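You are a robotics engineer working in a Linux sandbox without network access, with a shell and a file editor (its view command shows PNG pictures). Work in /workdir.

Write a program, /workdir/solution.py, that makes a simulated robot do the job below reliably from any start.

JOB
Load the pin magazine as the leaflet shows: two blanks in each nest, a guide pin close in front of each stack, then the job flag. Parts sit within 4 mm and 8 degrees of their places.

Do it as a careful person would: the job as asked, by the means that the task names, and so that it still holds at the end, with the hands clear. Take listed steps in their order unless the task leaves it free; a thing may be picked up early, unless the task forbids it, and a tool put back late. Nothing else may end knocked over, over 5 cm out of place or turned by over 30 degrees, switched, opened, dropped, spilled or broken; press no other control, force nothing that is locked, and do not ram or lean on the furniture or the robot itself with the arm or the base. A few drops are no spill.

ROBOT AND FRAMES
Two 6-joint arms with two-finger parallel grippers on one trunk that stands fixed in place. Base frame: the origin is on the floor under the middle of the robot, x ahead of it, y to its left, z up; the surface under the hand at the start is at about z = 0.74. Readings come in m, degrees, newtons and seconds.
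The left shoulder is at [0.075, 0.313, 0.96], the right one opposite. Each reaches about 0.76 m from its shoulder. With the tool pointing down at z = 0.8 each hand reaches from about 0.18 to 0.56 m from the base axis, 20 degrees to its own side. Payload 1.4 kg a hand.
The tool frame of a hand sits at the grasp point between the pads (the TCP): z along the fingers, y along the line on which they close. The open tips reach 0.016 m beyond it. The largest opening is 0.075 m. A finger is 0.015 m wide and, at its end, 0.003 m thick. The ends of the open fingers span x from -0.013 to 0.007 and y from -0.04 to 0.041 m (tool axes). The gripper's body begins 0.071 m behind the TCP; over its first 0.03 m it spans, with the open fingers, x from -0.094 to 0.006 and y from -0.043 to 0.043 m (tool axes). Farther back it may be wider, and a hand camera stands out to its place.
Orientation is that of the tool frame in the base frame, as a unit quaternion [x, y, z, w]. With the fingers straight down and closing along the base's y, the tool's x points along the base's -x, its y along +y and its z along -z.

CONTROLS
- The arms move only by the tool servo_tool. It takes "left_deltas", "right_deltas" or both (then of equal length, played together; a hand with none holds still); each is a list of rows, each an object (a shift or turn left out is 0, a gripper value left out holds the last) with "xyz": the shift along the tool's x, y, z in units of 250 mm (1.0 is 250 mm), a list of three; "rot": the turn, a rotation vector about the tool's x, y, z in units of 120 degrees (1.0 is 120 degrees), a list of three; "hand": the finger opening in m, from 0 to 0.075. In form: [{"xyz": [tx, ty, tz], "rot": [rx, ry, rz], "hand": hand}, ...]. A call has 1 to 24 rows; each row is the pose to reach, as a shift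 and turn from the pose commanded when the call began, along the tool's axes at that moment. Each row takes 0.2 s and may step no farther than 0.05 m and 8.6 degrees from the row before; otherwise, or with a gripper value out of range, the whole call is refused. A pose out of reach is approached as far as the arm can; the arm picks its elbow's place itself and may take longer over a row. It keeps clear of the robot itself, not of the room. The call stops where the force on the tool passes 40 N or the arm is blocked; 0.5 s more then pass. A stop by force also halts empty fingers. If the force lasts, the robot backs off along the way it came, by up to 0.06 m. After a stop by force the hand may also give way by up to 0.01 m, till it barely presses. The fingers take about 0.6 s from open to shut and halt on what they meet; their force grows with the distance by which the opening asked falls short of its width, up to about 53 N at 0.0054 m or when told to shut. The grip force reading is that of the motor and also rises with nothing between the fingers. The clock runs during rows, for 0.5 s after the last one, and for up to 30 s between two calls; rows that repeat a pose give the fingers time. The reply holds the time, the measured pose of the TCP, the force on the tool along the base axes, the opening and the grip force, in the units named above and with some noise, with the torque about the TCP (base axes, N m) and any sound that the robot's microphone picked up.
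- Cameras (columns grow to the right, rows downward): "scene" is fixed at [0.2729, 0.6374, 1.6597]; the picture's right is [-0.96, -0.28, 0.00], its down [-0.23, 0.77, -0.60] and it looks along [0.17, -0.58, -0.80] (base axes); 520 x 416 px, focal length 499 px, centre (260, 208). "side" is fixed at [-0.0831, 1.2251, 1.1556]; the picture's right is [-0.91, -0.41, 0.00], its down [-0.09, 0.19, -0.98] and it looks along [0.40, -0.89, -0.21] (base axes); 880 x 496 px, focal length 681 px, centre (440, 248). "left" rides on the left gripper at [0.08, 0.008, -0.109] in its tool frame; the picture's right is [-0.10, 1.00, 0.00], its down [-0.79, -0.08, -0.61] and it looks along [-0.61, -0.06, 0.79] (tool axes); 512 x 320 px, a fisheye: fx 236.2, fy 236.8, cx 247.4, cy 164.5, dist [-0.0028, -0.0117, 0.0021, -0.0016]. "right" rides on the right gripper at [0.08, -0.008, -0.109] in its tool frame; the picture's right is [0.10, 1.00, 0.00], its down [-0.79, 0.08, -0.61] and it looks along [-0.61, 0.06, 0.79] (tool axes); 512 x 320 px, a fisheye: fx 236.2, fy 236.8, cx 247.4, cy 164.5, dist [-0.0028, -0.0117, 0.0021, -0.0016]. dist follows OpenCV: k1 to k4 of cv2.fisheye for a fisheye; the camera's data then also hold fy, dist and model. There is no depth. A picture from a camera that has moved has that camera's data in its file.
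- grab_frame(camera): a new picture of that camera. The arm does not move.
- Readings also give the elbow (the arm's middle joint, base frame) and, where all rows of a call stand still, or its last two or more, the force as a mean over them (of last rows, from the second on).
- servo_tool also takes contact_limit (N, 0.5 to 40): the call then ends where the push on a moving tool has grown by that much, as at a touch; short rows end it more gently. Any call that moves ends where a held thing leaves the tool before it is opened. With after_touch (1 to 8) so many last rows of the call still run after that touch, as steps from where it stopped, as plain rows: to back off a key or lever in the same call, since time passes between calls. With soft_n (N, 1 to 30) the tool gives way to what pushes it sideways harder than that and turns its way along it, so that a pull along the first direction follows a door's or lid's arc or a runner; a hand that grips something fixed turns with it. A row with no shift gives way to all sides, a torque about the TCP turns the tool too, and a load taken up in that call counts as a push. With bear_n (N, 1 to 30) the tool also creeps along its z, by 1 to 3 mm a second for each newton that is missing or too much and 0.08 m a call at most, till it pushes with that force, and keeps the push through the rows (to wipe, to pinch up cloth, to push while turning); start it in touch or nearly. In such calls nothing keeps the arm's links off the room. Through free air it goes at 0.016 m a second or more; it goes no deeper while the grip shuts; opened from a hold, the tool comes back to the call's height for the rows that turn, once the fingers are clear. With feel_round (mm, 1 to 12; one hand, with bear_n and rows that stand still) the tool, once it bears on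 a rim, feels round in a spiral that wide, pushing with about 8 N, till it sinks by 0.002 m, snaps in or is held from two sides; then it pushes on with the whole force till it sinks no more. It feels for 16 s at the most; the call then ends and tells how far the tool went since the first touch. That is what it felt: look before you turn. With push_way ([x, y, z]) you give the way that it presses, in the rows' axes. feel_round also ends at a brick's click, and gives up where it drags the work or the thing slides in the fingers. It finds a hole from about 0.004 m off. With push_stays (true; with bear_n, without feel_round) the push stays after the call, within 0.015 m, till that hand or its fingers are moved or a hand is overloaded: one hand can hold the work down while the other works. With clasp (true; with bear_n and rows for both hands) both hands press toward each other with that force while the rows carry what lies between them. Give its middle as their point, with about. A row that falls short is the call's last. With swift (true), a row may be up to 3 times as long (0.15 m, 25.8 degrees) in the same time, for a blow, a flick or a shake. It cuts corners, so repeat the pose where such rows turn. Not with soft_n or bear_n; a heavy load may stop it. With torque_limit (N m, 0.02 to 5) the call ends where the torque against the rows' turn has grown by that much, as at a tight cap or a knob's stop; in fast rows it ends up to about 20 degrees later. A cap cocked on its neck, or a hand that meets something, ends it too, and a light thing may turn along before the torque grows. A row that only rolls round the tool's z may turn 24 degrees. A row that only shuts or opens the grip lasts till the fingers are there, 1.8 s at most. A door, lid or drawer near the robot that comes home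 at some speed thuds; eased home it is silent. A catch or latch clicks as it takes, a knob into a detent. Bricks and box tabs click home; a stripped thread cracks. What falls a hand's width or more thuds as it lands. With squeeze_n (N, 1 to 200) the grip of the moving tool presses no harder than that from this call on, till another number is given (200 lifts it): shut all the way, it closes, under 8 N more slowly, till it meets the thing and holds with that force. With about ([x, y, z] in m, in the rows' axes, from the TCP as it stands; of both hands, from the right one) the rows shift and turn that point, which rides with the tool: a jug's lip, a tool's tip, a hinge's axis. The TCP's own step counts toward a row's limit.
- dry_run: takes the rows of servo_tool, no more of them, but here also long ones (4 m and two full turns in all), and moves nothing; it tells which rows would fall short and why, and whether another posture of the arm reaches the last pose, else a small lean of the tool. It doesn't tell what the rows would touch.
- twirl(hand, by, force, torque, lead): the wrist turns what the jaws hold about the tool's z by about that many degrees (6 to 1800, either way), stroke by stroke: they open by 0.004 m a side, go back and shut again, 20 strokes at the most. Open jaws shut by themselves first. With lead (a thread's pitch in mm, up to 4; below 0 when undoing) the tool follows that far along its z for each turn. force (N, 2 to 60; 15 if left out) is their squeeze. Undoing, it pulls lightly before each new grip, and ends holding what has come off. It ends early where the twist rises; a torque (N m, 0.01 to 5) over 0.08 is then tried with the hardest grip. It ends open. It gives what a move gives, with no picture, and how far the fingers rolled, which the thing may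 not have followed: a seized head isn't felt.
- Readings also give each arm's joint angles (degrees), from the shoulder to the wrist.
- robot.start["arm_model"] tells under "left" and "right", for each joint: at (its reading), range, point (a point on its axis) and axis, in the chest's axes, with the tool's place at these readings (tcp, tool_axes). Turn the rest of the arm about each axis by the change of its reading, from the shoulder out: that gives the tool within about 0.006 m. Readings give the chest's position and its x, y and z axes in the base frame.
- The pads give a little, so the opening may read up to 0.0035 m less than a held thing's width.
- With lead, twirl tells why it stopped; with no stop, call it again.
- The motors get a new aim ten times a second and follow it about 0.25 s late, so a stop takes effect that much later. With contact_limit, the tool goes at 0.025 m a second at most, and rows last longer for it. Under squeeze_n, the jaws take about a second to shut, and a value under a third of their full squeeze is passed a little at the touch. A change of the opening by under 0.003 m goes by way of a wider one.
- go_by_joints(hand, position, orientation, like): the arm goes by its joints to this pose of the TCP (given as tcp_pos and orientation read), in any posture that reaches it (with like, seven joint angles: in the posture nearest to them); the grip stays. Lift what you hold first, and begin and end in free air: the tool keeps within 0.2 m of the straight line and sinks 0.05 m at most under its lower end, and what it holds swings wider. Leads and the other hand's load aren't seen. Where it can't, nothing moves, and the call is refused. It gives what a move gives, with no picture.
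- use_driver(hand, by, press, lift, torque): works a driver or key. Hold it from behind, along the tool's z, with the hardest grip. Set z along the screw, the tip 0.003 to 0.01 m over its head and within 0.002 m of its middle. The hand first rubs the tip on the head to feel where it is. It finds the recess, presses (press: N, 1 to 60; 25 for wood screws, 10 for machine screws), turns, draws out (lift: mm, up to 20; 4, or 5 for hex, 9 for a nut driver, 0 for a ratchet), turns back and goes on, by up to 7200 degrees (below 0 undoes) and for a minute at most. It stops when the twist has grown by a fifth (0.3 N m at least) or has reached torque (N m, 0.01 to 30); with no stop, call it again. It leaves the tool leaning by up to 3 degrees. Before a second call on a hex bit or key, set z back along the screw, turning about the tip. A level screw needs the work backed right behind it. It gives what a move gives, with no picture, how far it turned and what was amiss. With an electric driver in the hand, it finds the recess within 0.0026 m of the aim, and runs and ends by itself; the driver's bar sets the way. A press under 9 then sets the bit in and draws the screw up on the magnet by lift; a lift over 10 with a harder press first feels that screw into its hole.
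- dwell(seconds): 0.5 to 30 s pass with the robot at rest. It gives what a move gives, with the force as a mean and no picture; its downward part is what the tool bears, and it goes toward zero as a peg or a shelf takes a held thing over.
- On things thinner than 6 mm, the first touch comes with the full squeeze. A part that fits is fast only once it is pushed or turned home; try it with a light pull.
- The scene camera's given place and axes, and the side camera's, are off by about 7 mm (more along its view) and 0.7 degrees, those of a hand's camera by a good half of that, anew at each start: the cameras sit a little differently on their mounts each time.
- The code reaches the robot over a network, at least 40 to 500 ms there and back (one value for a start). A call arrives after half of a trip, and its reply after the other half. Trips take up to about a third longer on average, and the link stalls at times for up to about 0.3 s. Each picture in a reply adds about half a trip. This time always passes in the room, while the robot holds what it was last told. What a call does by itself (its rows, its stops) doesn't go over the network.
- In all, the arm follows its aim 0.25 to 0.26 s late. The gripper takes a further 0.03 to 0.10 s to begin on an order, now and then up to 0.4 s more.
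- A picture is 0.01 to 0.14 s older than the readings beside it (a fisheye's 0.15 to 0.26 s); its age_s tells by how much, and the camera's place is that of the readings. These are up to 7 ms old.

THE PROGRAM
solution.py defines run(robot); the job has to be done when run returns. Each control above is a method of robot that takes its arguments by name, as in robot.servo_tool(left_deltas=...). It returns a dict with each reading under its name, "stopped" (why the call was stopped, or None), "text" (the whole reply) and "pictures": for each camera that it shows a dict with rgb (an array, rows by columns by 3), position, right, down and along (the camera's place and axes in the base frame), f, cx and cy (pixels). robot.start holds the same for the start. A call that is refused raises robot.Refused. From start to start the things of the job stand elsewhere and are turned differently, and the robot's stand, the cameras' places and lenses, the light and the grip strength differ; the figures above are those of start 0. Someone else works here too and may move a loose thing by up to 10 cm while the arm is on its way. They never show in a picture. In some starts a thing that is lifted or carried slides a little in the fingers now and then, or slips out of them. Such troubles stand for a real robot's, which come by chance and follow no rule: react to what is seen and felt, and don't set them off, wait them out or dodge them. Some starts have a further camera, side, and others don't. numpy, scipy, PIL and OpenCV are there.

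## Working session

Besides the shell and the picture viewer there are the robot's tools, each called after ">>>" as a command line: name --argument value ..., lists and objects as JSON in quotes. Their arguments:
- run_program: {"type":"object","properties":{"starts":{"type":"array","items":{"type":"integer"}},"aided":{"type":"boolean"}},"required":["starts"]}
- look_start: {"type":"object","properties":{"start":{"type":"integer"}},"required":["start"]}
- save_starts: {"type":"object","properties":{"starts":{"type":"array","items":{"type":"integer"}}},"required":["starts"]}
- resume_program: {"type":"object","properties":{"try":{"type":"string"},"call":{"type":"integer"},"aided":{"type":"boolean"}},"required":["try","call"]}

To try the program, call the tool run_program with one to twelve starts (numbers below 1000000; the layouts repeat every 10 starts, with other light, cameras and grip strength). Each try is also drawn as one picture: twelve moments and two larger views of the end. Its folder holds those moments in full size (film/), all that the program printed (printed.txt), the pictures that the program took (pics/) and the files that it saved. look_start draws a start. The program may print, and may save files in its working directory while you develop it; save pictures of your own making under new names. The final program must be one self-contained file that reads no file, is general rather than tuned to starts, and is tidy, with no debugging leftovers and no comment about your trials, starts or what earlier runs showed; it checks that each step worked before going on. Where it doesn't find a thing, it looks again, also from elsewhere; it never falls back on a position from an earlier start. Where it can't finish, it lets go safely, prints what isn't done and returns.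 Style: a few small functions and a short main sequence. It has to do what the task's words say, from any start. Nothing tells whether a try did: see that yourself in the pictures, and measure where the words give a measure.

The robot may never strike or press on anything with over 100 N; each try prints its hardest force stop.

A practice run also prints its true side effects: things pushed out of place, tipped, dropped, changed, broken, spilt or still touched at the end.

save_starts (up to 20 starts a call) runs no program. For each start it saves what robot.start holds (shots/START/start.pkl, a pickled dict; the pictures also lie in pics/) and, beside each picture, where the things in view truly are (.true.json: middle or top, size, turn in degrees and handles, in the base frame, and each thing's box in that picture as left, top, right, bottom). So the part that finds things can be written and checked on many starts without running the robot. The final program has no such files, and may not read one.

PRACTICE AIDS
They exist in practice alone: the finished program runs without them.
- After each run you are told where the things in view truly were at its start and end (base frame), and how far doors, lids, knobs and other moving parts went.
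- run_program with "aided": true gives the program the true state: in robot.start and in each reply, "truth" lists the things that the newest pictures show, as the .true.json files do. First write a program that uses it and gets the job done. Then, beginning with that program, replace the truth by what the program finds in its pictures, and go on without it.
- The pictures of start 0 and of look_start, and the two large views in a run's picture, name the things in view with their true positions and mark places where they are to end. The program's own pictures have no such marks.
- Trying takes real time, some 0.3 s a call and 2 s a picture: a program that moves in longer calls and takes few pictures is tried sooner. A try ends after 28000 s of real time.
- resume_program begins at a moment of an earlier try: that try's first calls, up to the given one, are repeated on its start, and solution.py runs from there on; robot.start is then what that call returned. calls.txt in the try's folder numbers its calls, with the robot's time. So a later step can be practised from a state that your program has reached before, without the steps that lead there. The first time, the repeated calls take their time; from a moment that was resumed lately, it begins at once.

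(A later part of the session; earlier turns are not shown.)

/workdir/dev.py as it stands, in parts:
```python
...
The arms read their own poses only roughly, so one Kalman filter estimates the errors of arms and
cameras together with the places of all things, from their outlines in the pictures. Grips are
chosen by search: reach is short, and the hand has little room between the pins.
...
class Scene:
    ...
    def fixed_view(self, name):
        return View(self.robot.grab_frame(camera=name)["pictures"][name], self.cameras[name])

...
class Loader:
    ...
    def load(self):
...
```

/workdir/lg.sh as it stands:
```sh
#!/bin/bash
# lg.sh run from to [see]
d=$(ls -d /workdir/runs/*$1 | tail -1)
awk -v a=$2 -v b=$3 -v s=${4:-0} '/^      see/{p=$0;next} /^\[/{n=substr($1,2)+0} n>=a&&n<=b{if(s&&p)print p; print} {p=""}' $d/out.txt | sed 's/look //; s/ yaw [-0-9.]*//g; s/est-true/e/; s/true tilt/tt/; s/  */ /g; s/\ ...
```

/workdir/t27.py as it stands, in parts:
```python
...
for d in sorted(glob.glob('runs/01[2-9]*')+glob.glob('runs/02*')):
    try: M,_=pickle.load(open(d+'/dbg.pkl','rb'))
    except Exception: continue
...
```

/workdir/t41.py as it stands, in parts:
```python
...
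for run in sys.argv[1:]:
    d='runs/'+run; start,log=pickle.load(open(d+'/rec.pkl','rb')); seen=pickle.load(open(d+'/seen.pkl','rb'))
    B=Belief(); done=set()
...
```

```bash
cd /workdir && export OMP_NUM_THREADS=1 OPENBLAS_NUM_THREADS=1; cat > ovm.py <<'E'
"ovm.py run:n run:n ... -> v/a.png"
import sys,pickle,cv2,numpy as np
ims=[]; cache={}
for a in sys.argv[1:]:
    run,x=a.split(':'); d='runs/'+run
    if run not in cache: cache={run:(pickle.load(open(d+'/rec.pkl','rb'))[1],pickle.load(open(d+'/dbg.pkl','rb'))[1])}
    log,marks=cache[run]; n=min((i+1 for i,l in enumerate(log) if l[0]=='grab_frame'),key=lambda g:abs(g-int(x)))
    cam,p=list(log[n-1][2]['pictures'].items())[0]; im=np.uint8(255*(p['rgb']/255)**.8).copy()
    for px,good,ok in marks.get(n,[]):
        for u,g in zip(px,good):
            u=tuple(np.clip(u,-9,9999).round().astype(int))
            if ok: cv2.rectangle(im,u,u,(0,255,0) if g else (255,0,0),-1)
    im=im[::-1,::-1].copy() if cam in('left','right') else cv2.resize(im,(512,320),interpolation=cv2.INTER_AREA)
    cv2.putText(im,f'{run[-2:]}:{n}',(5,25),0,.8,(255,0,0),2); ims.append(im)
ims+=[ims[0]*0]*(-len(ims)%3)
cv2.imwrite('v/a.png',np.vstack([np.hstack(ims[i:i+3]) for i in range(0,len(ims),3)])[:,:,::-1])
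E
python ovm.py 039_start69:295 039_start69:432 039_start69:474 039_start69:695 039_start58:519 039_start51:650 039_start62:1131 039_start62:1149 039_start62:1188; grep inspect runs/039_start69/out.txt
```

```text
[694] inspect [0, 0, 0, 0, 0, 0, 0, 0, 0, 0, 0, 0, 0]
[700] inspect [0, 0, 0, 0, 0, 0, 0, 0, 0, 0, np.int64(0), 0, 0]
```

View /workdir/v/a.png

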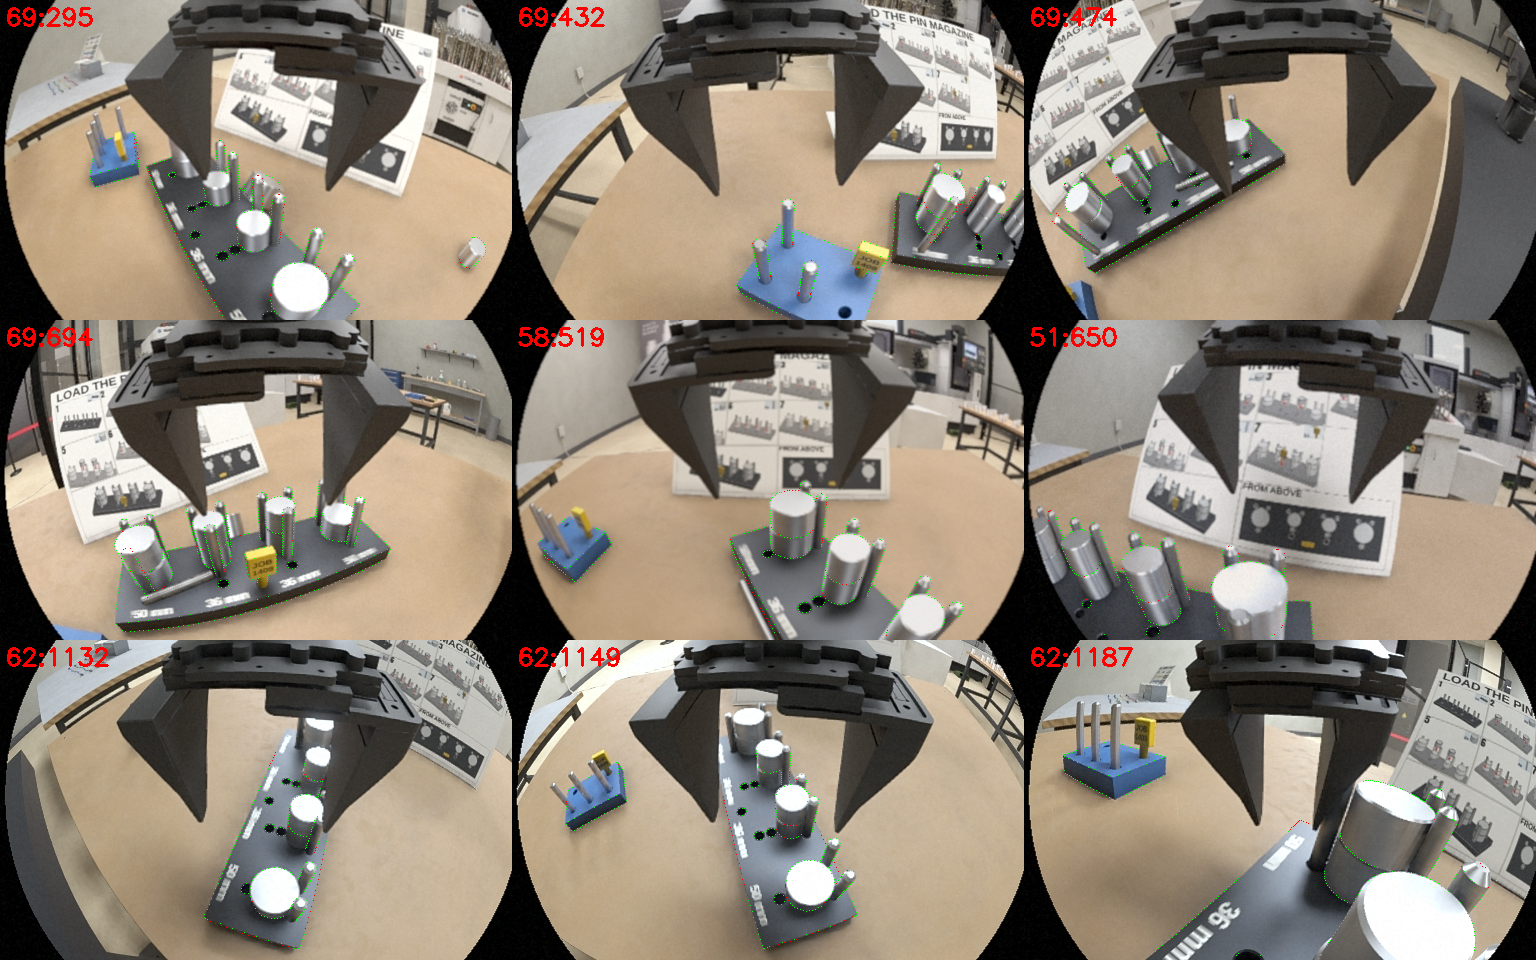

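```bash
cd /workdir && export OMP_NUM_THREADS=1 OPENBLAS_NUM_THREADS=1; ./lg.sh 039_start51 620 638 1 210; python ov.py 039_start51 625,628,632,634,; python - <<'E'
import cv2
im=cv2.imread('/workdir/v/a.png'); cv2.imwrite('/workdir/v/a.png',cv2.resize(im,None,fx=.85,fy=.85,interpolation=cv2.INTER_AREA))
E
```

```text
 see (1.1) (1.2) (1.3) (1.5) (1.0) ma0.92/0.8/280 gu!0.75/0.6/93 gu!0.76/1.3/93 gu0.75/0.6/93 la0.95/0.7/59 la0.92/0.3/37 sm0.88/0.4/51 sm0.94/0.3/32 sm0.72/0.2/36
[620] right est [129. -21.4 74.6] tilt 0.1 | e [-0.8 -0.3 1.6] tt 0 F [-0.6 -0.3 -2.1]
 see ma0.89/1.6/281 gu!0.75/0.1/81 gu!0.75/0.2/81 gu0.75/0.1/81 la0.83/0.5/59 la0.89/0.6/37 sm0.87/0.4/53 sm0.97/0.4/34 sm0.69/0.3/36
[623] right est [128.8 -21.5 64.5] tilt 0.1 | e [0.3 0.2 1.5] tt 0 F [-0.1 -0.5 0.3]
[623] depth -0.5 [-0.1 -0.2 -5.5]
 see ma0.96/1.2/292 gu!0.75/0.5/77 gu!0.55/1.5/77 gu0.75/0.5/77 la0.82/0.6/57 la0.95/0.6/39 sm0.81/0.6/53 sm0.91/0.4/34 sm0.67/0.4/36
[625] right est [128.8 -21.3 58.7] tilt 0.1 | e [-0. -0.5 1.7] tt 0 F [-1.1 -0.9 0.7]
[625] depth -0.5 [-0.2 0.1 -11.3]
 see ma0.92/0.8/235 gu!0.41/1.7/56 gu!0.39/2.8/61 la0.95/0.5/63 la0.94/0.5/34 sm0.94/0.4/48 sm0.97/0.1/31 sm0.88/0.2/34
[628] right est [129. -21.4 52.] tilt 0.0 | e [0.2 -0.6 -0.] tt 0 F [-0.7 0. -2.]
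 see ma0.91/0.7/232 gu!0.34/4.0/56 gu!0.49/1.9/61 la0.94/0.5/63 la0.91/0.4/34 sm0.92/0.5/48 sm0.97/0.1/31 sm0.91/0.1/34
[629] LOST guide pin
 see gu!0.37/2.8/62 gu!0.39/2.8/62 gu!0.65/0.9/82 gu!0.17/0.5/40
[629] SETBACK work_on the guide pin is not where it was
Setback: the guide pin is not where it was.
 see ma0.91/1.2/264 ra0.95/0.6/43 la0.82/0.4/51 sm0.75/0.3/28 la0.96/0.3/26 sm0.95/0.3/21 sm0.89/0.4/27 sm0.73/0.2/15 gu!0.45/1.6/42 gu!0.43/1.6/42 gu!0.57/1.1/56 gu!0.47/0.8/15 gu!0.24/1.2/38 gu!0.38/0.8/37
[632] right F [-2.1 -1.3 0.3]
 see ma0.87/1.2/206 ra0.96/0.6/69 la0.69/0.7/52 la0.81/0.5/26 sm0.82/0.2/28 sm0.69/0.5/16 gu!0.60/1.1/40 gu!0.60/1.1/40 gu!0.53/0.6/38 gu!0.25/0.6/40 gu!0.23/0.6/40
[634] right F [-5.1 0.2 -0.5]
 see ma0.93/1.3/292 la0.86/0.6/50 sm0.80/0.3/41 la0.92/0.6/26 sm0.88/0.5/24 sm0.90/0.5/40 sm0.95/0.5/22 gu!0.72/0.3/40 gu!0.72/0.3/40 gu!0.65/0.4/54 gu!0.27/1.3/33 <2:0.096> <2:0.096> <2:0.097> <2:0.097> <2:0.0
[636] FOUND guide pin est [133.3 153.4 5.9] tilt 90.0 | e [4.5 174.2 -46.1] tt 0
[636] right F [-4.3 -1.9 -1.8]
 see ma0.89/0.8/156 la0.82/0.3/76 sm0.84/0.2/44 sm0.91/0.3/22 sm0.88/0.5/33
[638] right est [133.3 153.4 5.9] tilt 90.0 | e [4.5 174.2 -46.1] tt 0 F [7.4 3.1 1.5]
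[638] SETBACK work_on no grip brings a guide pin to its place
Setback: no grip brings a guide pin to its place.
```

View /workdir/v/a.png

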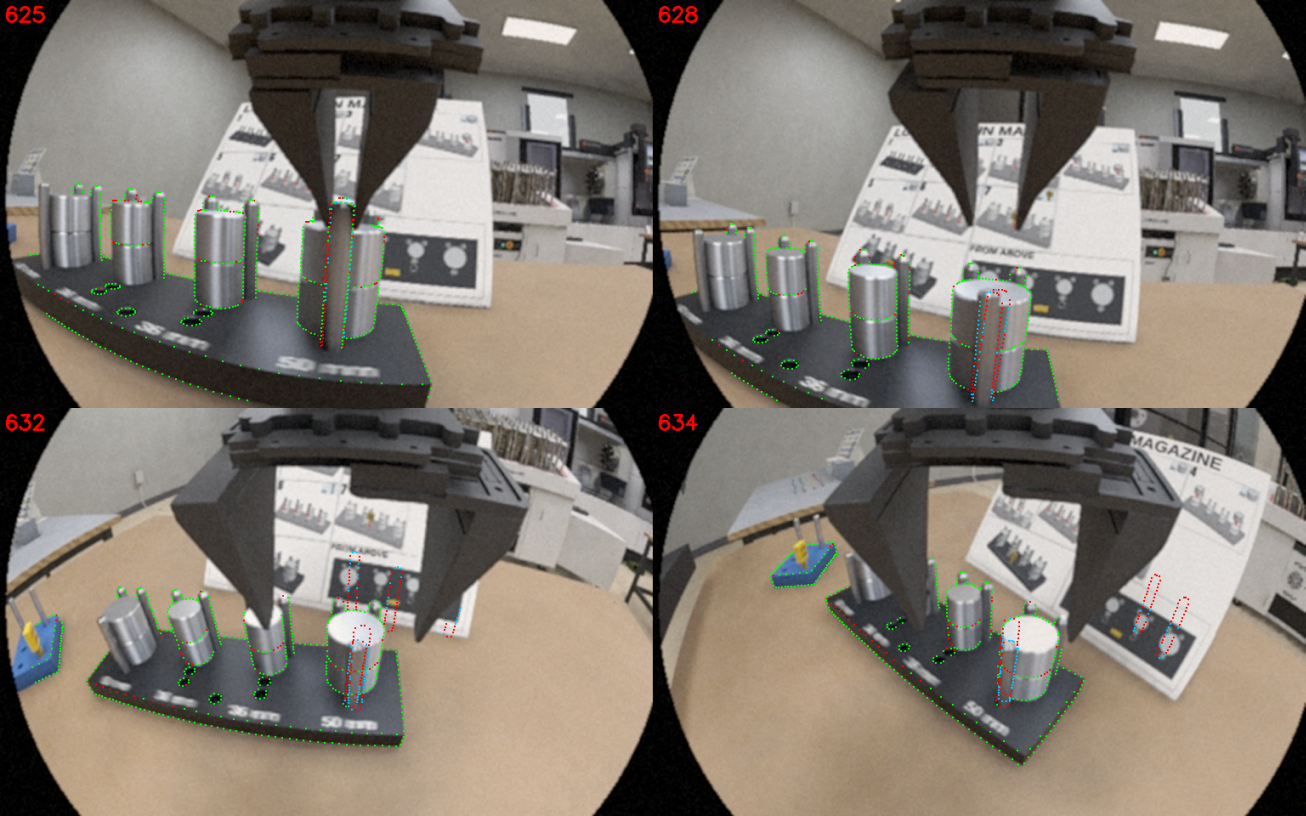

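```bash
cd /workdir && cat src/1_geometry.py src/2_vision.py
```

```text
"""Load the pin magazine: eight blanks, four guide pins and the job flag, in the leaflet's order.

The arms read their own poses only roughly, so one Kalman filter estimates the errors of arms and
cameras together with the places of all things, from their outlines in the pictures. Grips are
chosen by search: reach is short, and the hand has little room between the pins.
"""
from collections import Counter, namedtuple
from functools import cached_property, lru_cache
from itertools import product

import cv2
import numpy as np
from numpy.linalg import inv, norm
from scipy.spatial.distance import cdist
from scipy.spatial.transform import Rotation

MM = 0.001
DEG = np.pi / 180
TABLE = 0.74
X, Y, UP = np.eye(3)


class Setback(Exception):
    """A step did not work out; the message tells what was seen or felt."""


# ---------------------------------------------------------------- poses

def frame(shift=(0, 0, 0), turn=(0, 0, 0)):
    """Poses (4 x 4) from shifts and rotation vectors."""
    shift, turn = np.broadcast_arrays(np.asarray(shift, float), np.asarray(turn, float))
    pose = np.zeros(shift.shape[:-1] + (4, 4))
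    turns = Rotation.from_rotvec(turn.reshape(-1, 3).copy()).as_matrix()
    pose[..., :3, :3] = turns.reshape(shift.shape + (3,))
    pose[..., :3, 3] = shift
    pose[..., 3, 3] = 1
    return pose


def turn_of(pose):
    turns = Rotation.from_matrix(pose[..., :3, :3].reshape(-1, 3, 3)).as_rotvec()
    return turns.reshape(pose.shape[:-2] + (3,))


def place_of(pose):
    return pose[..., :3, 3]


def twist_of(pose):
    return np.concatenate([place_of(pose), turn_of(pose)], -1)


@lru_cache
def pose_of(*twist):
    return frame(twist[:3], twist[3:])


def apply(pose, points):
    return points @ np.swapaxes(pose[..., :3, :3], -1, -2) + pose[..., None, :3, 3]


def shifted(pose, shift):
    return frame(shift) @ pose


def unit(v):
    return v / (norm(v, axis=-1, keepdims=True) + 1e-12)


def level(v):
    return v * np.array([1, 1, 0])


def heading(angle):
    return np.stack([np.cos(angle), np.sin(angle), 0 * angle], -1)


def bearing(v):
    return np.arctan2(v[..., 1], v[..., 0])


def wrapped(angle):
    return (angle + np.pi) % (2 * np.pi) - np.pi


def spread(shift_mm, turn_deg):
    """Six standard deviations of a pose, in m and rad."""
    return np.r_[np.ones(3) * shift_mm * MM, np.ones(3) * turn_deg * DEG]


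def hand_turn(spin, pitch):
    """The tool tipped by pitch from straight down toward the bearing spin; the jaws close level."""
    spin, pitch = np.broadcast_arrays(spin, pitch)
    return frame(turn=spin[..., None] * UP) @ frame(turn=(np.pi - pitch[..., None]) * Y)


# ---------------------------------------------------------------- shapes

# An upright box or cylinder; foot is the middle of its underside, chamfer a width and a depth.
Solid = namedtuple("Solid", "foot half height is_round chamfer")
# Tip heights: how many mm above its foot the fingertips may be on a gripped thing, the firmer grip first.
Shape = namedtuple("Shape", "name material solids holes tip_heights weight", defaults=((), (), 0))
Seat = namedtuple("Seat", "name shape parent pose")


def box(foot, length, width, height):
    return Solid(np.array(foot) * MM, np.array([length, width]) * MM / 2, height * MM, False, None)


def rod(foot, diameter, height, chamfer):
    return Solid(np.array(foot) * MM, np.full(2, diameter * MM / 2), height * MM, True, np.array(chamfer) * MM)


# The magazine's own axes, in mm: x along its row of nests, y toward its fixed pins.
NESTS = (-129, -43, 43, 129)
PLATE, HOLE_FLOOR, BLANK_HEIGHT = 24, 6, 32
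BACK_ROW, INNER_ROW, OUTER_ROW, FLAG_ROW = 36.8, -5.4, -21.4, -35
HOLE_RADIUS = 6.4 * MM
RACK_HOLES = np.array([(x, y, HOLE_FLOOR) for x, y in ((-45, -25), (0, -25), (45, -25), (-45, 25), (45, 25))]) * MM

MAGAZINE = Shape(
    "magazine", "black",
    [box((0, 0, 2), 356, 110, PLATE - 2)]
    + [rod((x + side, BACK_ROW, HOLE_FLOOR), 11.85, 92, (4, 4)) for x in NESTS for side in (-17, 17)],
    np.array([(x, y, PLATE - 0.5) for x, y in [*product(NESTS, (INNER_ROW, OUTER_ROW)), (0, FLAG_ROW)]]) * MM)
LABELS = [box((x, -46, PLATE - 1), 54, 18, 1) for x in NESTS]
RACK = Shape("rack", "blue", [box((0, 0, 0), 134, 94, 26)])
LARGE = Shape("large blank", "metal", [rod((0, 0, 0), 50, BLANK_HEIGHT, (1.2, 1.2))], (), (12, 20, 24), 1.7)
SMALL = Shape("small blank", "metal", [rod((0, 0, 0), 35.9, BLANK_HEIGHT, (1.2, 1.2))], (), (12, 20, 24), 0.9)
PIN = Shape("guide pin", "metal", [rod((0, 0, 0), 11.85, 92, (2.5, 2.3))], (), (70, 77), 0.7)
FLAG = Shape("job flag", "yellow", [rod((0, 0, 0), 12, 36.5, (2, 3)), box((0, 0, 36.5), 29.4, 10.8, 33)],
             (), (46, 55), 0.2)
BEAM = box((70, 0, 740), 230, 860, 142)  # the robot's own, with the room under it

# A finger in the tool's axes: at each z its thickness and the x of its slanted edge.
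FINGER_Z = np.array([-55, -36, -24, -18, -10, -5, 4, 16]) * MM
FINGER_THICKNESS = np.array([23.8, 17.5, 12.3, 9.7, 7.5, 6.1, 4.75, 2.6]) * MM
FINGER_SLANT = np.array([-94, -50, -33.2, -29.5, -24.6, -21.3, -15.4, -4]) * MM
TIP = np.array([6.5, 0, 16]) * MM
TIP_CORNERS = np.array([TIP, (FINGER_SLANT[-1], 0, TIP[2])])
PAD = np.array([0, 0, 6]) * MM
WIDEST = 75 * MM


def is_blank(shape):
    return shape is LARGE or shape is SMALL


def is_lying(pose):
    return bool(pose[2, 2] < 0.6)


def in_hole(thing):
    """Whether a part, or a seat, is a pin's or the flag's in the magazine or the rack."""
    return not is_blank(thing.shape) and thing.parent.shape is not None


def laid_down(shape):
    """The pose of a part that lies along x with its middle over the origin."""
    length, radius = shape.solids[-1].foot[2] + shape.solids[-1].height, shape.solids[0].half[0]
    return frame((-length / 2, 0, radius), np.pi / 2 * Y) @ frame(turn=np.pi / 2 * UP)


def seats_of(magazine):
    """The places to fill, in the leaflet's order."""
    nests = [(n, NESTS[n - 1], shape, row) for shape, row, numbers in
             ((LARGE, OUTER_ROW, (1, 4)), (SMALL, INNER_ROW, (2, 3))) for n in numbers]
    seats = []
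    for (layer, word), (n, x, shape, _) in product(enumerate(("lower", "upper")), nests):
        y = BACK_ROW - np.sqrt((shape.solids[0].half[0] / MM + 6) ** 2 - 17 ** 2)
        seats.append((f"the {word} blank of nest {n}", shape, (x, y, PLATE + layer * BLANK_HEIGHT)))
    seats += [(f"the guide pin of nest {n}", PIN, (x, row, HOLE_FLOOR)) for n, x, _, row in nests]
    seats.append(("the job flag", FLAG, (0, FLAG_ROW, HOLE_FLOOR)))
    return [Seat(name, shape, magazine, frame(np.array(place) * MM)) for name, shape, place in seats]


def lattice(xs, ys, zs):
    return np.stack(np.meshgrid(xs, ys, zs, indexing="ij"), -1).reshape(-1, 3)


@lru_cache
def finger_points(opening, side):
    rows = []
    for z in np.r_[16:-20:-4, -20:-56:-7] * MM:
        xs = np.linspace(np.interp(z, FINGER_Z, FINGER_SLANT), TIP[0], 4)
        ys = opening / 2 + np.linspace(0, np.interp(z, FINGER_Z, FINGER_THICKNESS), 2 + (z < -0.02))
        rows.append(lattice(xs, side * ys, [z]))
    return np.vstack(rows)


def palm_points(opening):
    half = max(opening / 2 + 26 * MM, 50 * MM)
    return lattice(np.array([-96, -40, -15, 9]) * MM, np.linspace(-half, half, 11), [-0.055, -0.07, -0.085])


@lru_cache
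def hand_points(opening):
    """Points on fingers, palm, wrist and camera; the camera's lie a little outside it."""
    edge = np.array([-13, 0, 13]) * MM
    camera = apply(frame((0.087, 0, -0.118), -37 * DEG * Y), lattice(edge, 1.7 * edge, edge))
    stalk = lattice(np.arange(-0.01, 0.08, 0.01), edge, [-0.112])
    wrist = lattice([-0.01], 2 * edge, np.arange(-0.2, -0.09, 0.015))
    return np.vstack([finger_points(opening, 1), finger_points(opening, -1), palm_points(opening),
                      camera, stalk, wrist])


def solid_points(solid, rings=4):
    ring = heading(np.arange(0, 360, 22.5) * DEG)
    if not solid.is_round:
        ring /= abs(ring).max(1, keepdims=True)
    return np.vstack([solid.foot + ring * np.r_[solid.half, 0] + z * UP for z in np.linspace(0, solid.height, rings)])


def shape_points(shape, rings=4):
    return np.vstack([solid_points(solid, rings) for solid in shape.solids])


def solid_distance(solid, points):
    """How far points lie outside a solid; below zero inside it."""
    p = points - solid.foot
    if solid.is_round:
        side = np.hypot(p[..., 0], p[..., 1]) - solid.half[0]
    else:
        over = abs(p[..., :2]) - solid.half
        side = norm(np.maximum(over, 0), axis=-1) + np.minimum(over.max(-1), 0)
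    end = abs(p[..., 2] - solid.height / 2) - solid.height / 2
    return np.hypot(np.maximum(side, 0), np.maximum(end, 0)) + np.minimum(np.maximum(side, end), 0)


def solid_hides(solid, eye, points):
    """Whether the solid, a little widened, lies between the eye and each point."""
    start, ray, half = eye - solid.foot, points - eye + 1e-9, solid.half + 1.5 * MM
    slabs = np.sort([(np.r_[-half, -MM] - start) / ray, (np.r_[half, solid.height - MM] - start) / ray], 0)
    enter, leave = slabs[0].max(1), slabs[1].min(1)
    if solid.is_round:
        square, along = (ray[:, :2] ** 2).sum(1), ray[:, :2] @ start[:2]
        root = np.sqrt(np.maximum(along ** 2 - square * (start[:2] @ start[:2] - half[0] ** 2), 0))
        enter, leave = np.maximum(enter, (-along - root) / square), np.minimum(leave, (root - along) / square)
    return (enter < leave) & (enter < 1) & (leave > 0)


# ---------------------------------------------------------------- outlines
# An outline has one row for each edge point: place, tangent, outward direction and polarity
# (1: brighter outside, -1: darker outside, 0: any change of colour).

def edge_rows(points, tangent, outward, polarity):
    return np.column_stack([*np.broadcast_arrays(points, tangent, outward), np.full(len(points), polarity)])


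def line_edge(a, b, outward, step, polarity=0):
    count = max(2, int(norm(b - a) / step))
    return edge_rows(a + np.outer(np.arange(count) + 0.5, b - a) / count, unit(b - a), outward, polarity)


def arc_edge(centre, radius, middle, half_angle, step, polarity=0):
    count = max(3, int(2 * half_angle * radius / step))
    out = heading(middle + half_angle * ((2 * np.arange(count) + 1) / count - 1))
    return edge_rows(centre + radius * out, np.cross(UP, out), out, polarity)


def rod_outline(solid, eye, step, dark):
    radius, (width, depth), to_eye = solid.half[0], solid.chamfer, eye - solid.foot
    near, facing = bearing(to_eye), np.arccos(min(radius / norm(to_eye[:2]), 0.95))
    rows = []
    for out in heading(near + np.array([-facing, facing])):
        foot = solid.foot + radius * out
        rows.append(line_edge(foot + depth * UP, foot + (solid.height - depth) * UP, out, step, dark))
    ends, top = [(0, -1), (solid.height, 1)], solid.foot + solid.height * UP
    if depth > 2 * MM and norm(eye - top) < 0.16:  # the chamfer's near edges show better than the far rim
        rows += [arc_edge(top, radius - width, near, 0.9, step), arc_edge(top - depth * UP, radius, near, 0.9, step)]
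        ends, step = ends[:1], 0.7 * step
    for z, sign in ends:
        beyond = sign * (to_eye[2] - z)
        middle, half_angle = (near + np.pi, np.pi - facing) if beyond > 0 else (near, facing)
        rim = arc_edge(solid.foot + (z - sign * depth) * UP, radius, middle, 0.9 * half_angle, step)
        out = rim[:, 6:9]
        chamfer_seen = depth * (out @ to_eye - radius) + width * beyond > 0
        rim[:, :3] += (chamfer_seen != (beyond > 0))[:, None] * (sign * depth * UP - width * out)
        rim[:, 6:9] += sign * UP
        rows.append(rim)
    return np.vstack(rows)


def box_outline(solid, eye, step, dark):
    corners = solid.foot + np.array([(-1, -1, 0), (1, -1, 0), (1, 1, 0), (-1, 1, 0)]) * np.r_[solid.half, 0]
    faces, top = np.array([-Y, X, Y, -X]), solid.height * UP
    seen = ((eye - corners) * faces).sum(1) > 0
    from_above = eye[2] > solid.foot[2] + solid.height
    rows = []
    for i, (a, b) in enumerate(zip(corners, np.roll(corners, -1, 0))):
        if seen[i]:
            rows += [line_edge(a, b, faces[i], step, dark), line_edge(a + top, b + top, faces[i], 2 * step, -dark)]
        elif from_above:
            rows.append(line_edge(a + top, b + top, faces[i], step, dark))
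        if seen[i] != seen[i - 1]:
            rows.append(line_edge(a, a + top, faces[i] + faces[i - 1], step, dark))
    return np.vstack(rows)


def holes_outline(holes, step):
    rows = np.vstack([arc_edge(hole, HOLE_RADIUS, 0, np.pi, step, 1) for hole in holes])
    to_neighbour = np.sort(norm(rows[:, None, :3] - holes, axis=2), 1)[:, 1]
    return rows[to_neighbour > HOLE_RADIUS + 4.5 * MM]


def fingers_outline(opening):
    rows = []
    for side in (1, -1):
        inner = np.column_stack([FINGER_SLANT, np.full(len(FINGER_Z), side * opening / 2), FINGER_Z])
        outer = inner * [0, 1, 1] + TIP[0] * X + np.outer(side * FINGER_THICKNESS, Y)
        inner = np.vstack([inner[2:], TIP + side * opening / 2 * Y])
        for chain, out in ((outer[1:], side * Y), (inner, -side * Y)):
            rows += [line_edge(a, b, out, 2 * MM, 1) for a, b in zip(chain, chain[1:])]
    return np.vstack(rows)


# ---------------------------------------------------------------- estimation

class Belief:
    """Mean and covariance of everything that is uncertain, in slots of six numbers."""

    def __init__(self):
        self.mean, self.cov = np.zeros(0), np.zeros((0, 0))
        self.random = np.random.default_rng(0)
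        self.jitter = self.add(np.zeros(6))

    def add(self, sigma):
        slot = np.arange(6) + len(self.mean)
        self.mean, self.cov = np.pad(self.mean, (0, 6)), np.pad(self.cov, (0, 6))
        self.widen(slot, sigma)
        return slot

    def widen(self, slot, sigma):
        self.cov[slot, slot] += np.square(sigma)

    def forget(self, slot, sigma, keep=0.0):
        self.mean[slot] *= keep
        self.cov[slot] *= keep
        self.cov[:, slot] *= keep
        self.widen(slot, sigma * np.sqrt(1 - keep ** 2))

    def error(self, slot):
        return pose_of(*self.mean[slot])

    def slope(self, pose_now, slots):
        """How the pose that pose_now() gives moves, in its own axes, with each number."""
        back, poses, slots = inv(pose_now()), [], slots[self.cov[slots, slots] > 0]
        for i in slots:
            self.mean[i] += 1e-5
            poses.append(pose_now())
            self.mean[i] -= 1e-5
        slope = np.zeros((6, len(self.mean)))
        slope[:, slots] = twist_of(back @ np.array(poses)).T / 1e-5
        return slope


class Body:
    """A thing that rides on a parent: another thing, an arm or nothing. Its error is in the parent's axes;
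    in a hand it turns about the pads, and z runs along the thing."""

    def __init__(self, belief, shape, parent=None, home=np.eye(4), sigma=np.zeros(6)):
        self.belief, self.shape, self.slot = belief, shape, belief.add(sigma)
        self.parent, self.home, self.misses, self.patches = parent, home, 0, []
< truncated lines 365-688 >
...azine, self.rack] + [Body(self.belief, shape) for shape in 4 * [LARGE, SMALL]]
        for shape, place in zip(4 * [PIN] + [FLAG], RACK_HOLES):
            self.things.append(Body(self.belief, shape, self.rack, frame(place), spread((0.4, 0.4, 0), 0.5)))
        self.seats = seats_of(self.magazine)
        self.arms = [Arm(self, side) for side in ("left", "right")]

    @property
    def missing(self):
        return [body for body in self.things if not body.parent]

    @property
    def bodies(self):
        missing = self.missing
        return [body for body in self.things if body.parent and body.parent not in missing]

    def fixed_view(self, name):
        return View(self.robot.grab_frame(camera=name)["pictures"][name], self.cameras[name])

    def outline(self, view, body):
        """The edges of a body that the view should show, and their share of all its edges."""
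        pose, eye = body.pose, place_of(view.camera.pose)
        own_eye = apply(inv(pose), eye[None])[0]
        step = np.clip(3 * norm(own_eye) / view.focal[0], 1.5 * MM, 5 * MM)
        pieces = [(solid, rod_outline(solid, own_eye, step, int(is_blank(body.shape) and is_lying(pose)))
                   if solid.is_round else box_outline(solid, own_eye, 1.5 * step, int(body.shape is MAGAZINE)))
                  for solid in body.shape.solids]
        if len(body.shape.holes):
            pieces.append((body.shape.solids[0], holes_outline(body.shape.holes, step)))
        rows = np.vstack([piece for _, piece in pieces])
        owners = np.concatenate([np.full(len(piece), id(solid)) for solid, piece in pieces])
        points = apply(pose, rows[:, :3])
        pixels = view.pixels(points)
        seen = sample(view.beside_hand, pixels) > 0.5
        if view.opening is not None:
            in_tool = apply(inv(view.camera.parent.pose), points)
            between = (abs(in_tool[:, 1]) < view.opening / 2 + 3 * MM) & (norm(in_tool, axis=1) < 0.045)
            seen |= between & (sample(view.in_frame, pixels) > 0.5)
        for other in self.bodies:
            local = apply(inv(other.pose), np.vstack([eye, points]))
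            for solid in other.shape.solids:
                seen &= ~solid_hides(solid, local[0], local[1:]) | ((owners == id(solid)) & (other is body))
        return rows[seen], seen.mean()

    def sight(self, view, body, least=0.6, off=np.inf):
        """Find a body near where it is believed to be; gives the share of its outline that fits."""
        if in_hole(body) and hole_gapes(view, body):
            return 0.0
        return match(view, body, lambda: self.outline(view, body)[0], least, off)

    def adopt(self, view, body, guesses, least):
        """Move a body to the best fitting of some (parent, pose) guesses, if any fits."""
        belief, shares = self.belief, []
        for parent, pose in guesses:
            before = belief.mean.copy(), belief.cov.copy(), body.parent, body.home, body.misses
            doubt = 1 + min(body.misses, 1) if body.parent else 2 if parent is self.table else 1
            body.parent = parent
            body.put(parent, pose, doubt * looseness(body, pose))
            edges, in_view = self.outline(view, body)
            shows = in_view > 0.4 and len(edges) >= 18
            shares.append(self.sight(view, body, least, np.inf if before[2] else 3.5 * MM) if shows else 0)
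            if shares[-1] == max(shares):
                best = belief.mean, belief.cov, body.parent, body.home, body.misses
            belief.mean, belief.cov, body.parent, body.home, body.misses = before
        if max(shares, default=0) >= least:
            belief.mean, belief.cov, body.parent, body.home, body.misses = best
        return max(shares, default=0) >= least

    def track(self, view, body, loose, plain=0.5):
        """Sight a body, also a little aside if it is loose; None if too little of it would show.
        It counts as a miss if a plain share of it should show and does not."""
        if body.shape is PIN and body.parent is view.camera.parent and abs(rise := pin_rise(view, body)) > 1.5 * MM:
            DBG.line.append(f"RISE{rise * 1e3:.1f}")  #D
            body.home = body.home @ frame(rise * UP)
            self.belief.widen(body.slot, spread(UP, 0))
        edges, in_view = self.outline(view, body)
        if len(edges) < 14:
            return None
        if body.shape is PIN and is_lying(body.pose):  # its flanks then mirror the ground
            return bool(sample(view.colours["metal"], view.pixels(apply(body.pose, shape_points(PIN)))).mean() > 0.15)
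        least = 0.45 if is_blank(body.shape) and is_lying(body.pose) else 0.6
        share = self.sight(view, body, 0.8 if loose else least)
        found = share >= least
        if loose and share < 0.8:
            found = (self.adopt(view, body, product([body.parent], whereabouts(body)), max(share + 0.15, 0.7))
                     or found and self.sight(view, body, least) >= least)
        body.misses = 0 if found else body.misses + (in_view > plain and share < least - 0.15)
        return bool(found)

    def ground(self, points):
        """The places on the table, the magazine's plate or the rack that lie under some points."""
        ground = level(points) + TABLE * UP
        for body in (self.magazine, self.rack):
            plate = body.shape.solids[0]
            on_plate = (abs(apply(inv(body.pose), ground)[..., :2]) < plate.half).all(-1)
            ground[on_plate & bool(body.parent), 2] += plate.foot[2] + plate.height
        return ground

    def unhidden(self, view):
        """The pixels that belong neither to the hand nor to a known part, pin or label."""
        mask = np.uint8(view.beside_hand)
        for body in self.bodies:
            for solid in body.shape.solids[body in (self.magazine, self.rack):] + LABELS * (body is self.magazine):
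                pixels = view.pixels(apply(body.pose, solid_points(solid)))
                cv2.fillConvexPoly(mask, cv2.convexHull(np.int32(pixels.round())), 0)
        return mask > 0

    def spots(self, view, shape, count):
        wanted = view.colours[shape.material] * self.unhidden(view)
        return candidates(view, self.ground(PLAN), wanted, shape.solids[0], count)

    def patches(self, view, part):
        """Patches of a lost part's colour and about its size, not far from where it last was."""
        unhidden, ground, shape = self.unhidden(view), self.ground(PLAN), part.shape
        mask = np.uint8(view.colours[shape.material] * unhidden > 0.5)
        mask = cv2.morphologyEx(mask, cv2.MORPH_OPEN, cv2.getStructuringElement(cv2.MORPH_ELLIPSE, (5, 5)))
        labels = np.uint16(cv2.connectedComponents(mask)[1])
        over = sample(labels, view.pixels(ground + shape.solids[0].half[0] * UP), cv2.INTER_NEAREST)
        near = (norm(PLAN - place_of(part.pose), axis=2) < 0.35) & view.shows_plainly(ground)
        return [Patch(view, labels == label, unhidden, ground[over == label])
                for label in np.unique(over[near]) if 45 < (over == label).sum() < 600]

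    def toppled(self, shape, patches, yaw):
        """Evolve from a yaw the pose in which a fallen part best fills some patches and rests on both halves."""
        points = apply(laid_down(shape), shape_points(shape, 24 // len(shape.solids))[::3])
        poses = np.array([frame(patches[-1].place, yaw * UP)] * 30)
        for scale in np.geomspace(1, 0.02, 16):
            moves = self.belief.random.normal(0, scale * spread((10, 10, 0), (45, 15, 25)), (15, len(poses), 6))
            poses = (poses @ frame(moves[..., :3], moves[..., 3:])).reshape(-1, 4, 4)
            clouds = apply(poses, points)
            gaps = [half.min(1) for half in np.split((clouds - self.ground(clouds))[..., 2], 2, 1)]
            poses = shifted(poses, -np.outer(np.minimum(*gaps), UP))
            misfit = np.mean([patch.misfit(apply(poses, points)) for patch in patches], 0) + 3 * np.ptp(gaps, 0)
            poses = poses[np.argsort(misfit)[:12]]
        DBG.line.append(f"<{len(patches)}:{misfit.min():.3f}>")  #D
        return misfit.min(), poses[0] @ laid_down(shape)

    def find_magazine(self, view):
        """Its nests look alike, so it is also tried a nest farther either way."""
        ways = [frame(along * (NESTS[1] - NESTS[0]) * MM * X, half * np.pi * UP)
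                for along, half in product((-1, 0, 1), (0, 1))]
        spots = self.spots(view, MAGAZINE, 2)
        self.adopt(view, self.magazine, [(self.table, pose @ way) for (_, pose), way in product(spots, ways)], 0.72)

    def find_rack(self, view):
        """Its ends are told apart by the flag, or else by the way it stood before."""
        yellow = cv2.GaussianBlur(view.colours["yellow"], (0, 0), 2)
        head = RACK_HOLES[-1] + lattice((-10, 0, 10), [0], (42, 52, 67)) * MM

        def likelihood(pose):
            return sample(yellow, view.pixels(apply(pose, head))).mean() + 0.02 * pose[:2, 0] @ self.rack.home[:2, 0]

        guesses = [(self.table, max(pose, pose @ frame(turn=np.pi * UP), key=likelihood))
                   for _, pose in self.spots(view, RACK, 2)]
        self.adopt(view, self.rack, guesses, 0.72)

    def find_blanks(self, view):
        """A blank stands, unless it was lost nearby."""
        spots = [(score, shape, pose) for shape in (LARGE, SMALL) if any(body.shape is shape for body in self.missing)
                 for score, pose in self.spots(view, shape, 14)]
        for _, shape, pose in sorted(spots, key=lambda spot: -spot[0]):
            wanted = {body: norm(place_of(body.pose - pose)) for body in self.missing if body.shape is shape}
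            if wanted and self.is_free(Seat("", shape, self.table, pose)):
                yaws = range(0, 180, 20) if view.opening is not None and min(wanted.values()) < 0.3 else []
                poses = [pose @ frame(turn=yaw * DEG * UP) @ laid_down(shape) for yaw in yaws] + [pose]
                self.adopt(view, min(wanted, key=wanted.get), product([self.table], poses), 0.75)

    def find_standing(self, view, part, place):
        poses = [frame(place, yaw * DEG * UP) for yaw in range(0, 180, 15 if part.shape is FLAG else 180)]
        return (view.opening is not None and self.is_free(Seat("", part.shape, self.table, poses[0]))
                and self.adopt(view, part, product([self.table], poses), 0.8))

    def find_lost(self, view, part):
        """A lost part may sit in a seat or stand right below where it last was; a pin or flag may have toppled."""
        below = self.ground(place_of(part.pose)[None])[0]
        seats = [(seat.parent, seat.pose) for seat in self.seats + self.hole_seats(part.shape)
                 if norm(level(place_of(seat.parent.pose @ seat.pose) - below)) < 0.03
                 and seat.shape is part.shape and self.is_free(seat)]
        if norm(below - place_of(view.camera.pose)) < 0.4 and not self.adopt(view, part, seats, 0.75):
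            self.find_standing(view, part, below)
        earlier = list(part.patches)
        for patch in [] if part.parent or is_blank(part.shape) else self.patches(view, part):
            if self.find_standing(view, part, patch.foot):
                return
            part.patches.append(patch)
            same = [other for other in earlier if other.confirms(patch)][-2:]
            fits = [self.toppled(part.shape, same + [patch], yaw * DEG) for yaw in range(0, 360, 60) if same]
            misfit, pose = min(fits, key=lambda fit: fit[0], default=(1, None))
            if misfit < 0.135:
                part.put(self.table, pose, spread((2, 2, 1), 2))
                return

    def survey(self, view):
        """Look in a view for the things that are missing."""
        before = self.missing  #D
        if not self.magazine.parent:
            self.find_magazine(view)
        if not self.rack.parent:
            self.find_rack(view)
        self.find_blanks(view)
        for part in self.missing:
            if part.shape.tip_heights and part.was_seen:
                self.find_lost(view, part)
        [DBG("FOUND", body.shape.name, DBG.true(self, body)) for body in before if body.parent]  #D

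    def hole_seats(self, shape):
        """All ways for a pin or the flag to stand in a hole."""
        holes = [(self.rack, place) for place in RACK_HOLES]
        holes += [(self.magazine, level(hole) + HOLE_FLOOR * MM * UP) for hole in MAGAZINE.holes]
        quarters = range(0 if is_blank(shape) else 4 if shape is FLAG else 1)
        return [Seat("a free hole", shape, parent, frame(place, quarter * np.pi / 2 * UP))
                for (parent, place), quarter in product(holes, quarters)]

    def is_free(self, seat, skip=(), room=-2 * MM):
        """Whether the seat is known, with some room round the middle of a part that would sit there."""
        solid = seat.shape.solids[0]
        middle = apply(seat.parent.pose @ seat.pose, (0.5 if is_blank(seat.shape) else 0.8) * solid.height * UP[None])
        skip = [*skip, self.rack] + [body for body in self.bodies if isinstance(body.parent, Arm)]
        least = min(solid.half[0], solid.height / 2) + room
        return seat.parent not in self.missing and self.distance(middle, skip)[0] > least

    def occupant(self, seat):
        """The part that stands at or near a seat, and how far it is off as a share of what is allowed."""
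        for body in self.bodies if seat.parent.parent else []:
            off = inv(seat.parent.pose @ seat.pose) @ body.pose
            near = norm(place_of(off)) < 0.029 and not is_lying(off)
            if body.shape is seat.shape and near and not isinstance(body.parent, Arm):
                turn = abs(wrapped(2 * bearing(off[:3, 0]))) / 2 * (body.shape is FLAG)
                return body, max(norm(place_of(off) / (4, 3.3, 16)) / MM, turn / (8 * DEG))
        return None, np.inf

    def distance(self, points, skip=(), enough=0.02):
        """From each point to the nearest thing or the robot's beam, up to a distance that is enough."""
        nearest = np.minimum(solid_distance(BEAM, points), enough)
        for body in self.bodies:
            if body not in skip:
                local = apply(inv(body.pose), points)
                for solid in body.shape.solids:
                    near = np.flatnonzero(abs(local[:, 0] - solid.foot[0]) < solid.half[0] + enough)
                    near = near[abs(local[near, 1] - solid.foot[1]) < solid.half[1] + enough]
                    nearest[near] = np.minimum(nearest[near], solid_distance(solid, local[near]))
        return nearest

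    def clearance(self, poses, points, skip=()):
        """For each pose, the room between points that ride on it and the things or the table."""
        cloud = apply(poses, points)
        room = np.minimum(cloud[..., 2] - TABLE, 0.02)
        low = (cloud[..., 2] < TABLE + 0.125) | (cloud[..., 0] < 0.21)
        room[low] = np.minimum(room[low], self.distance(cloud[low], skip))
        return room.min(-1)
```

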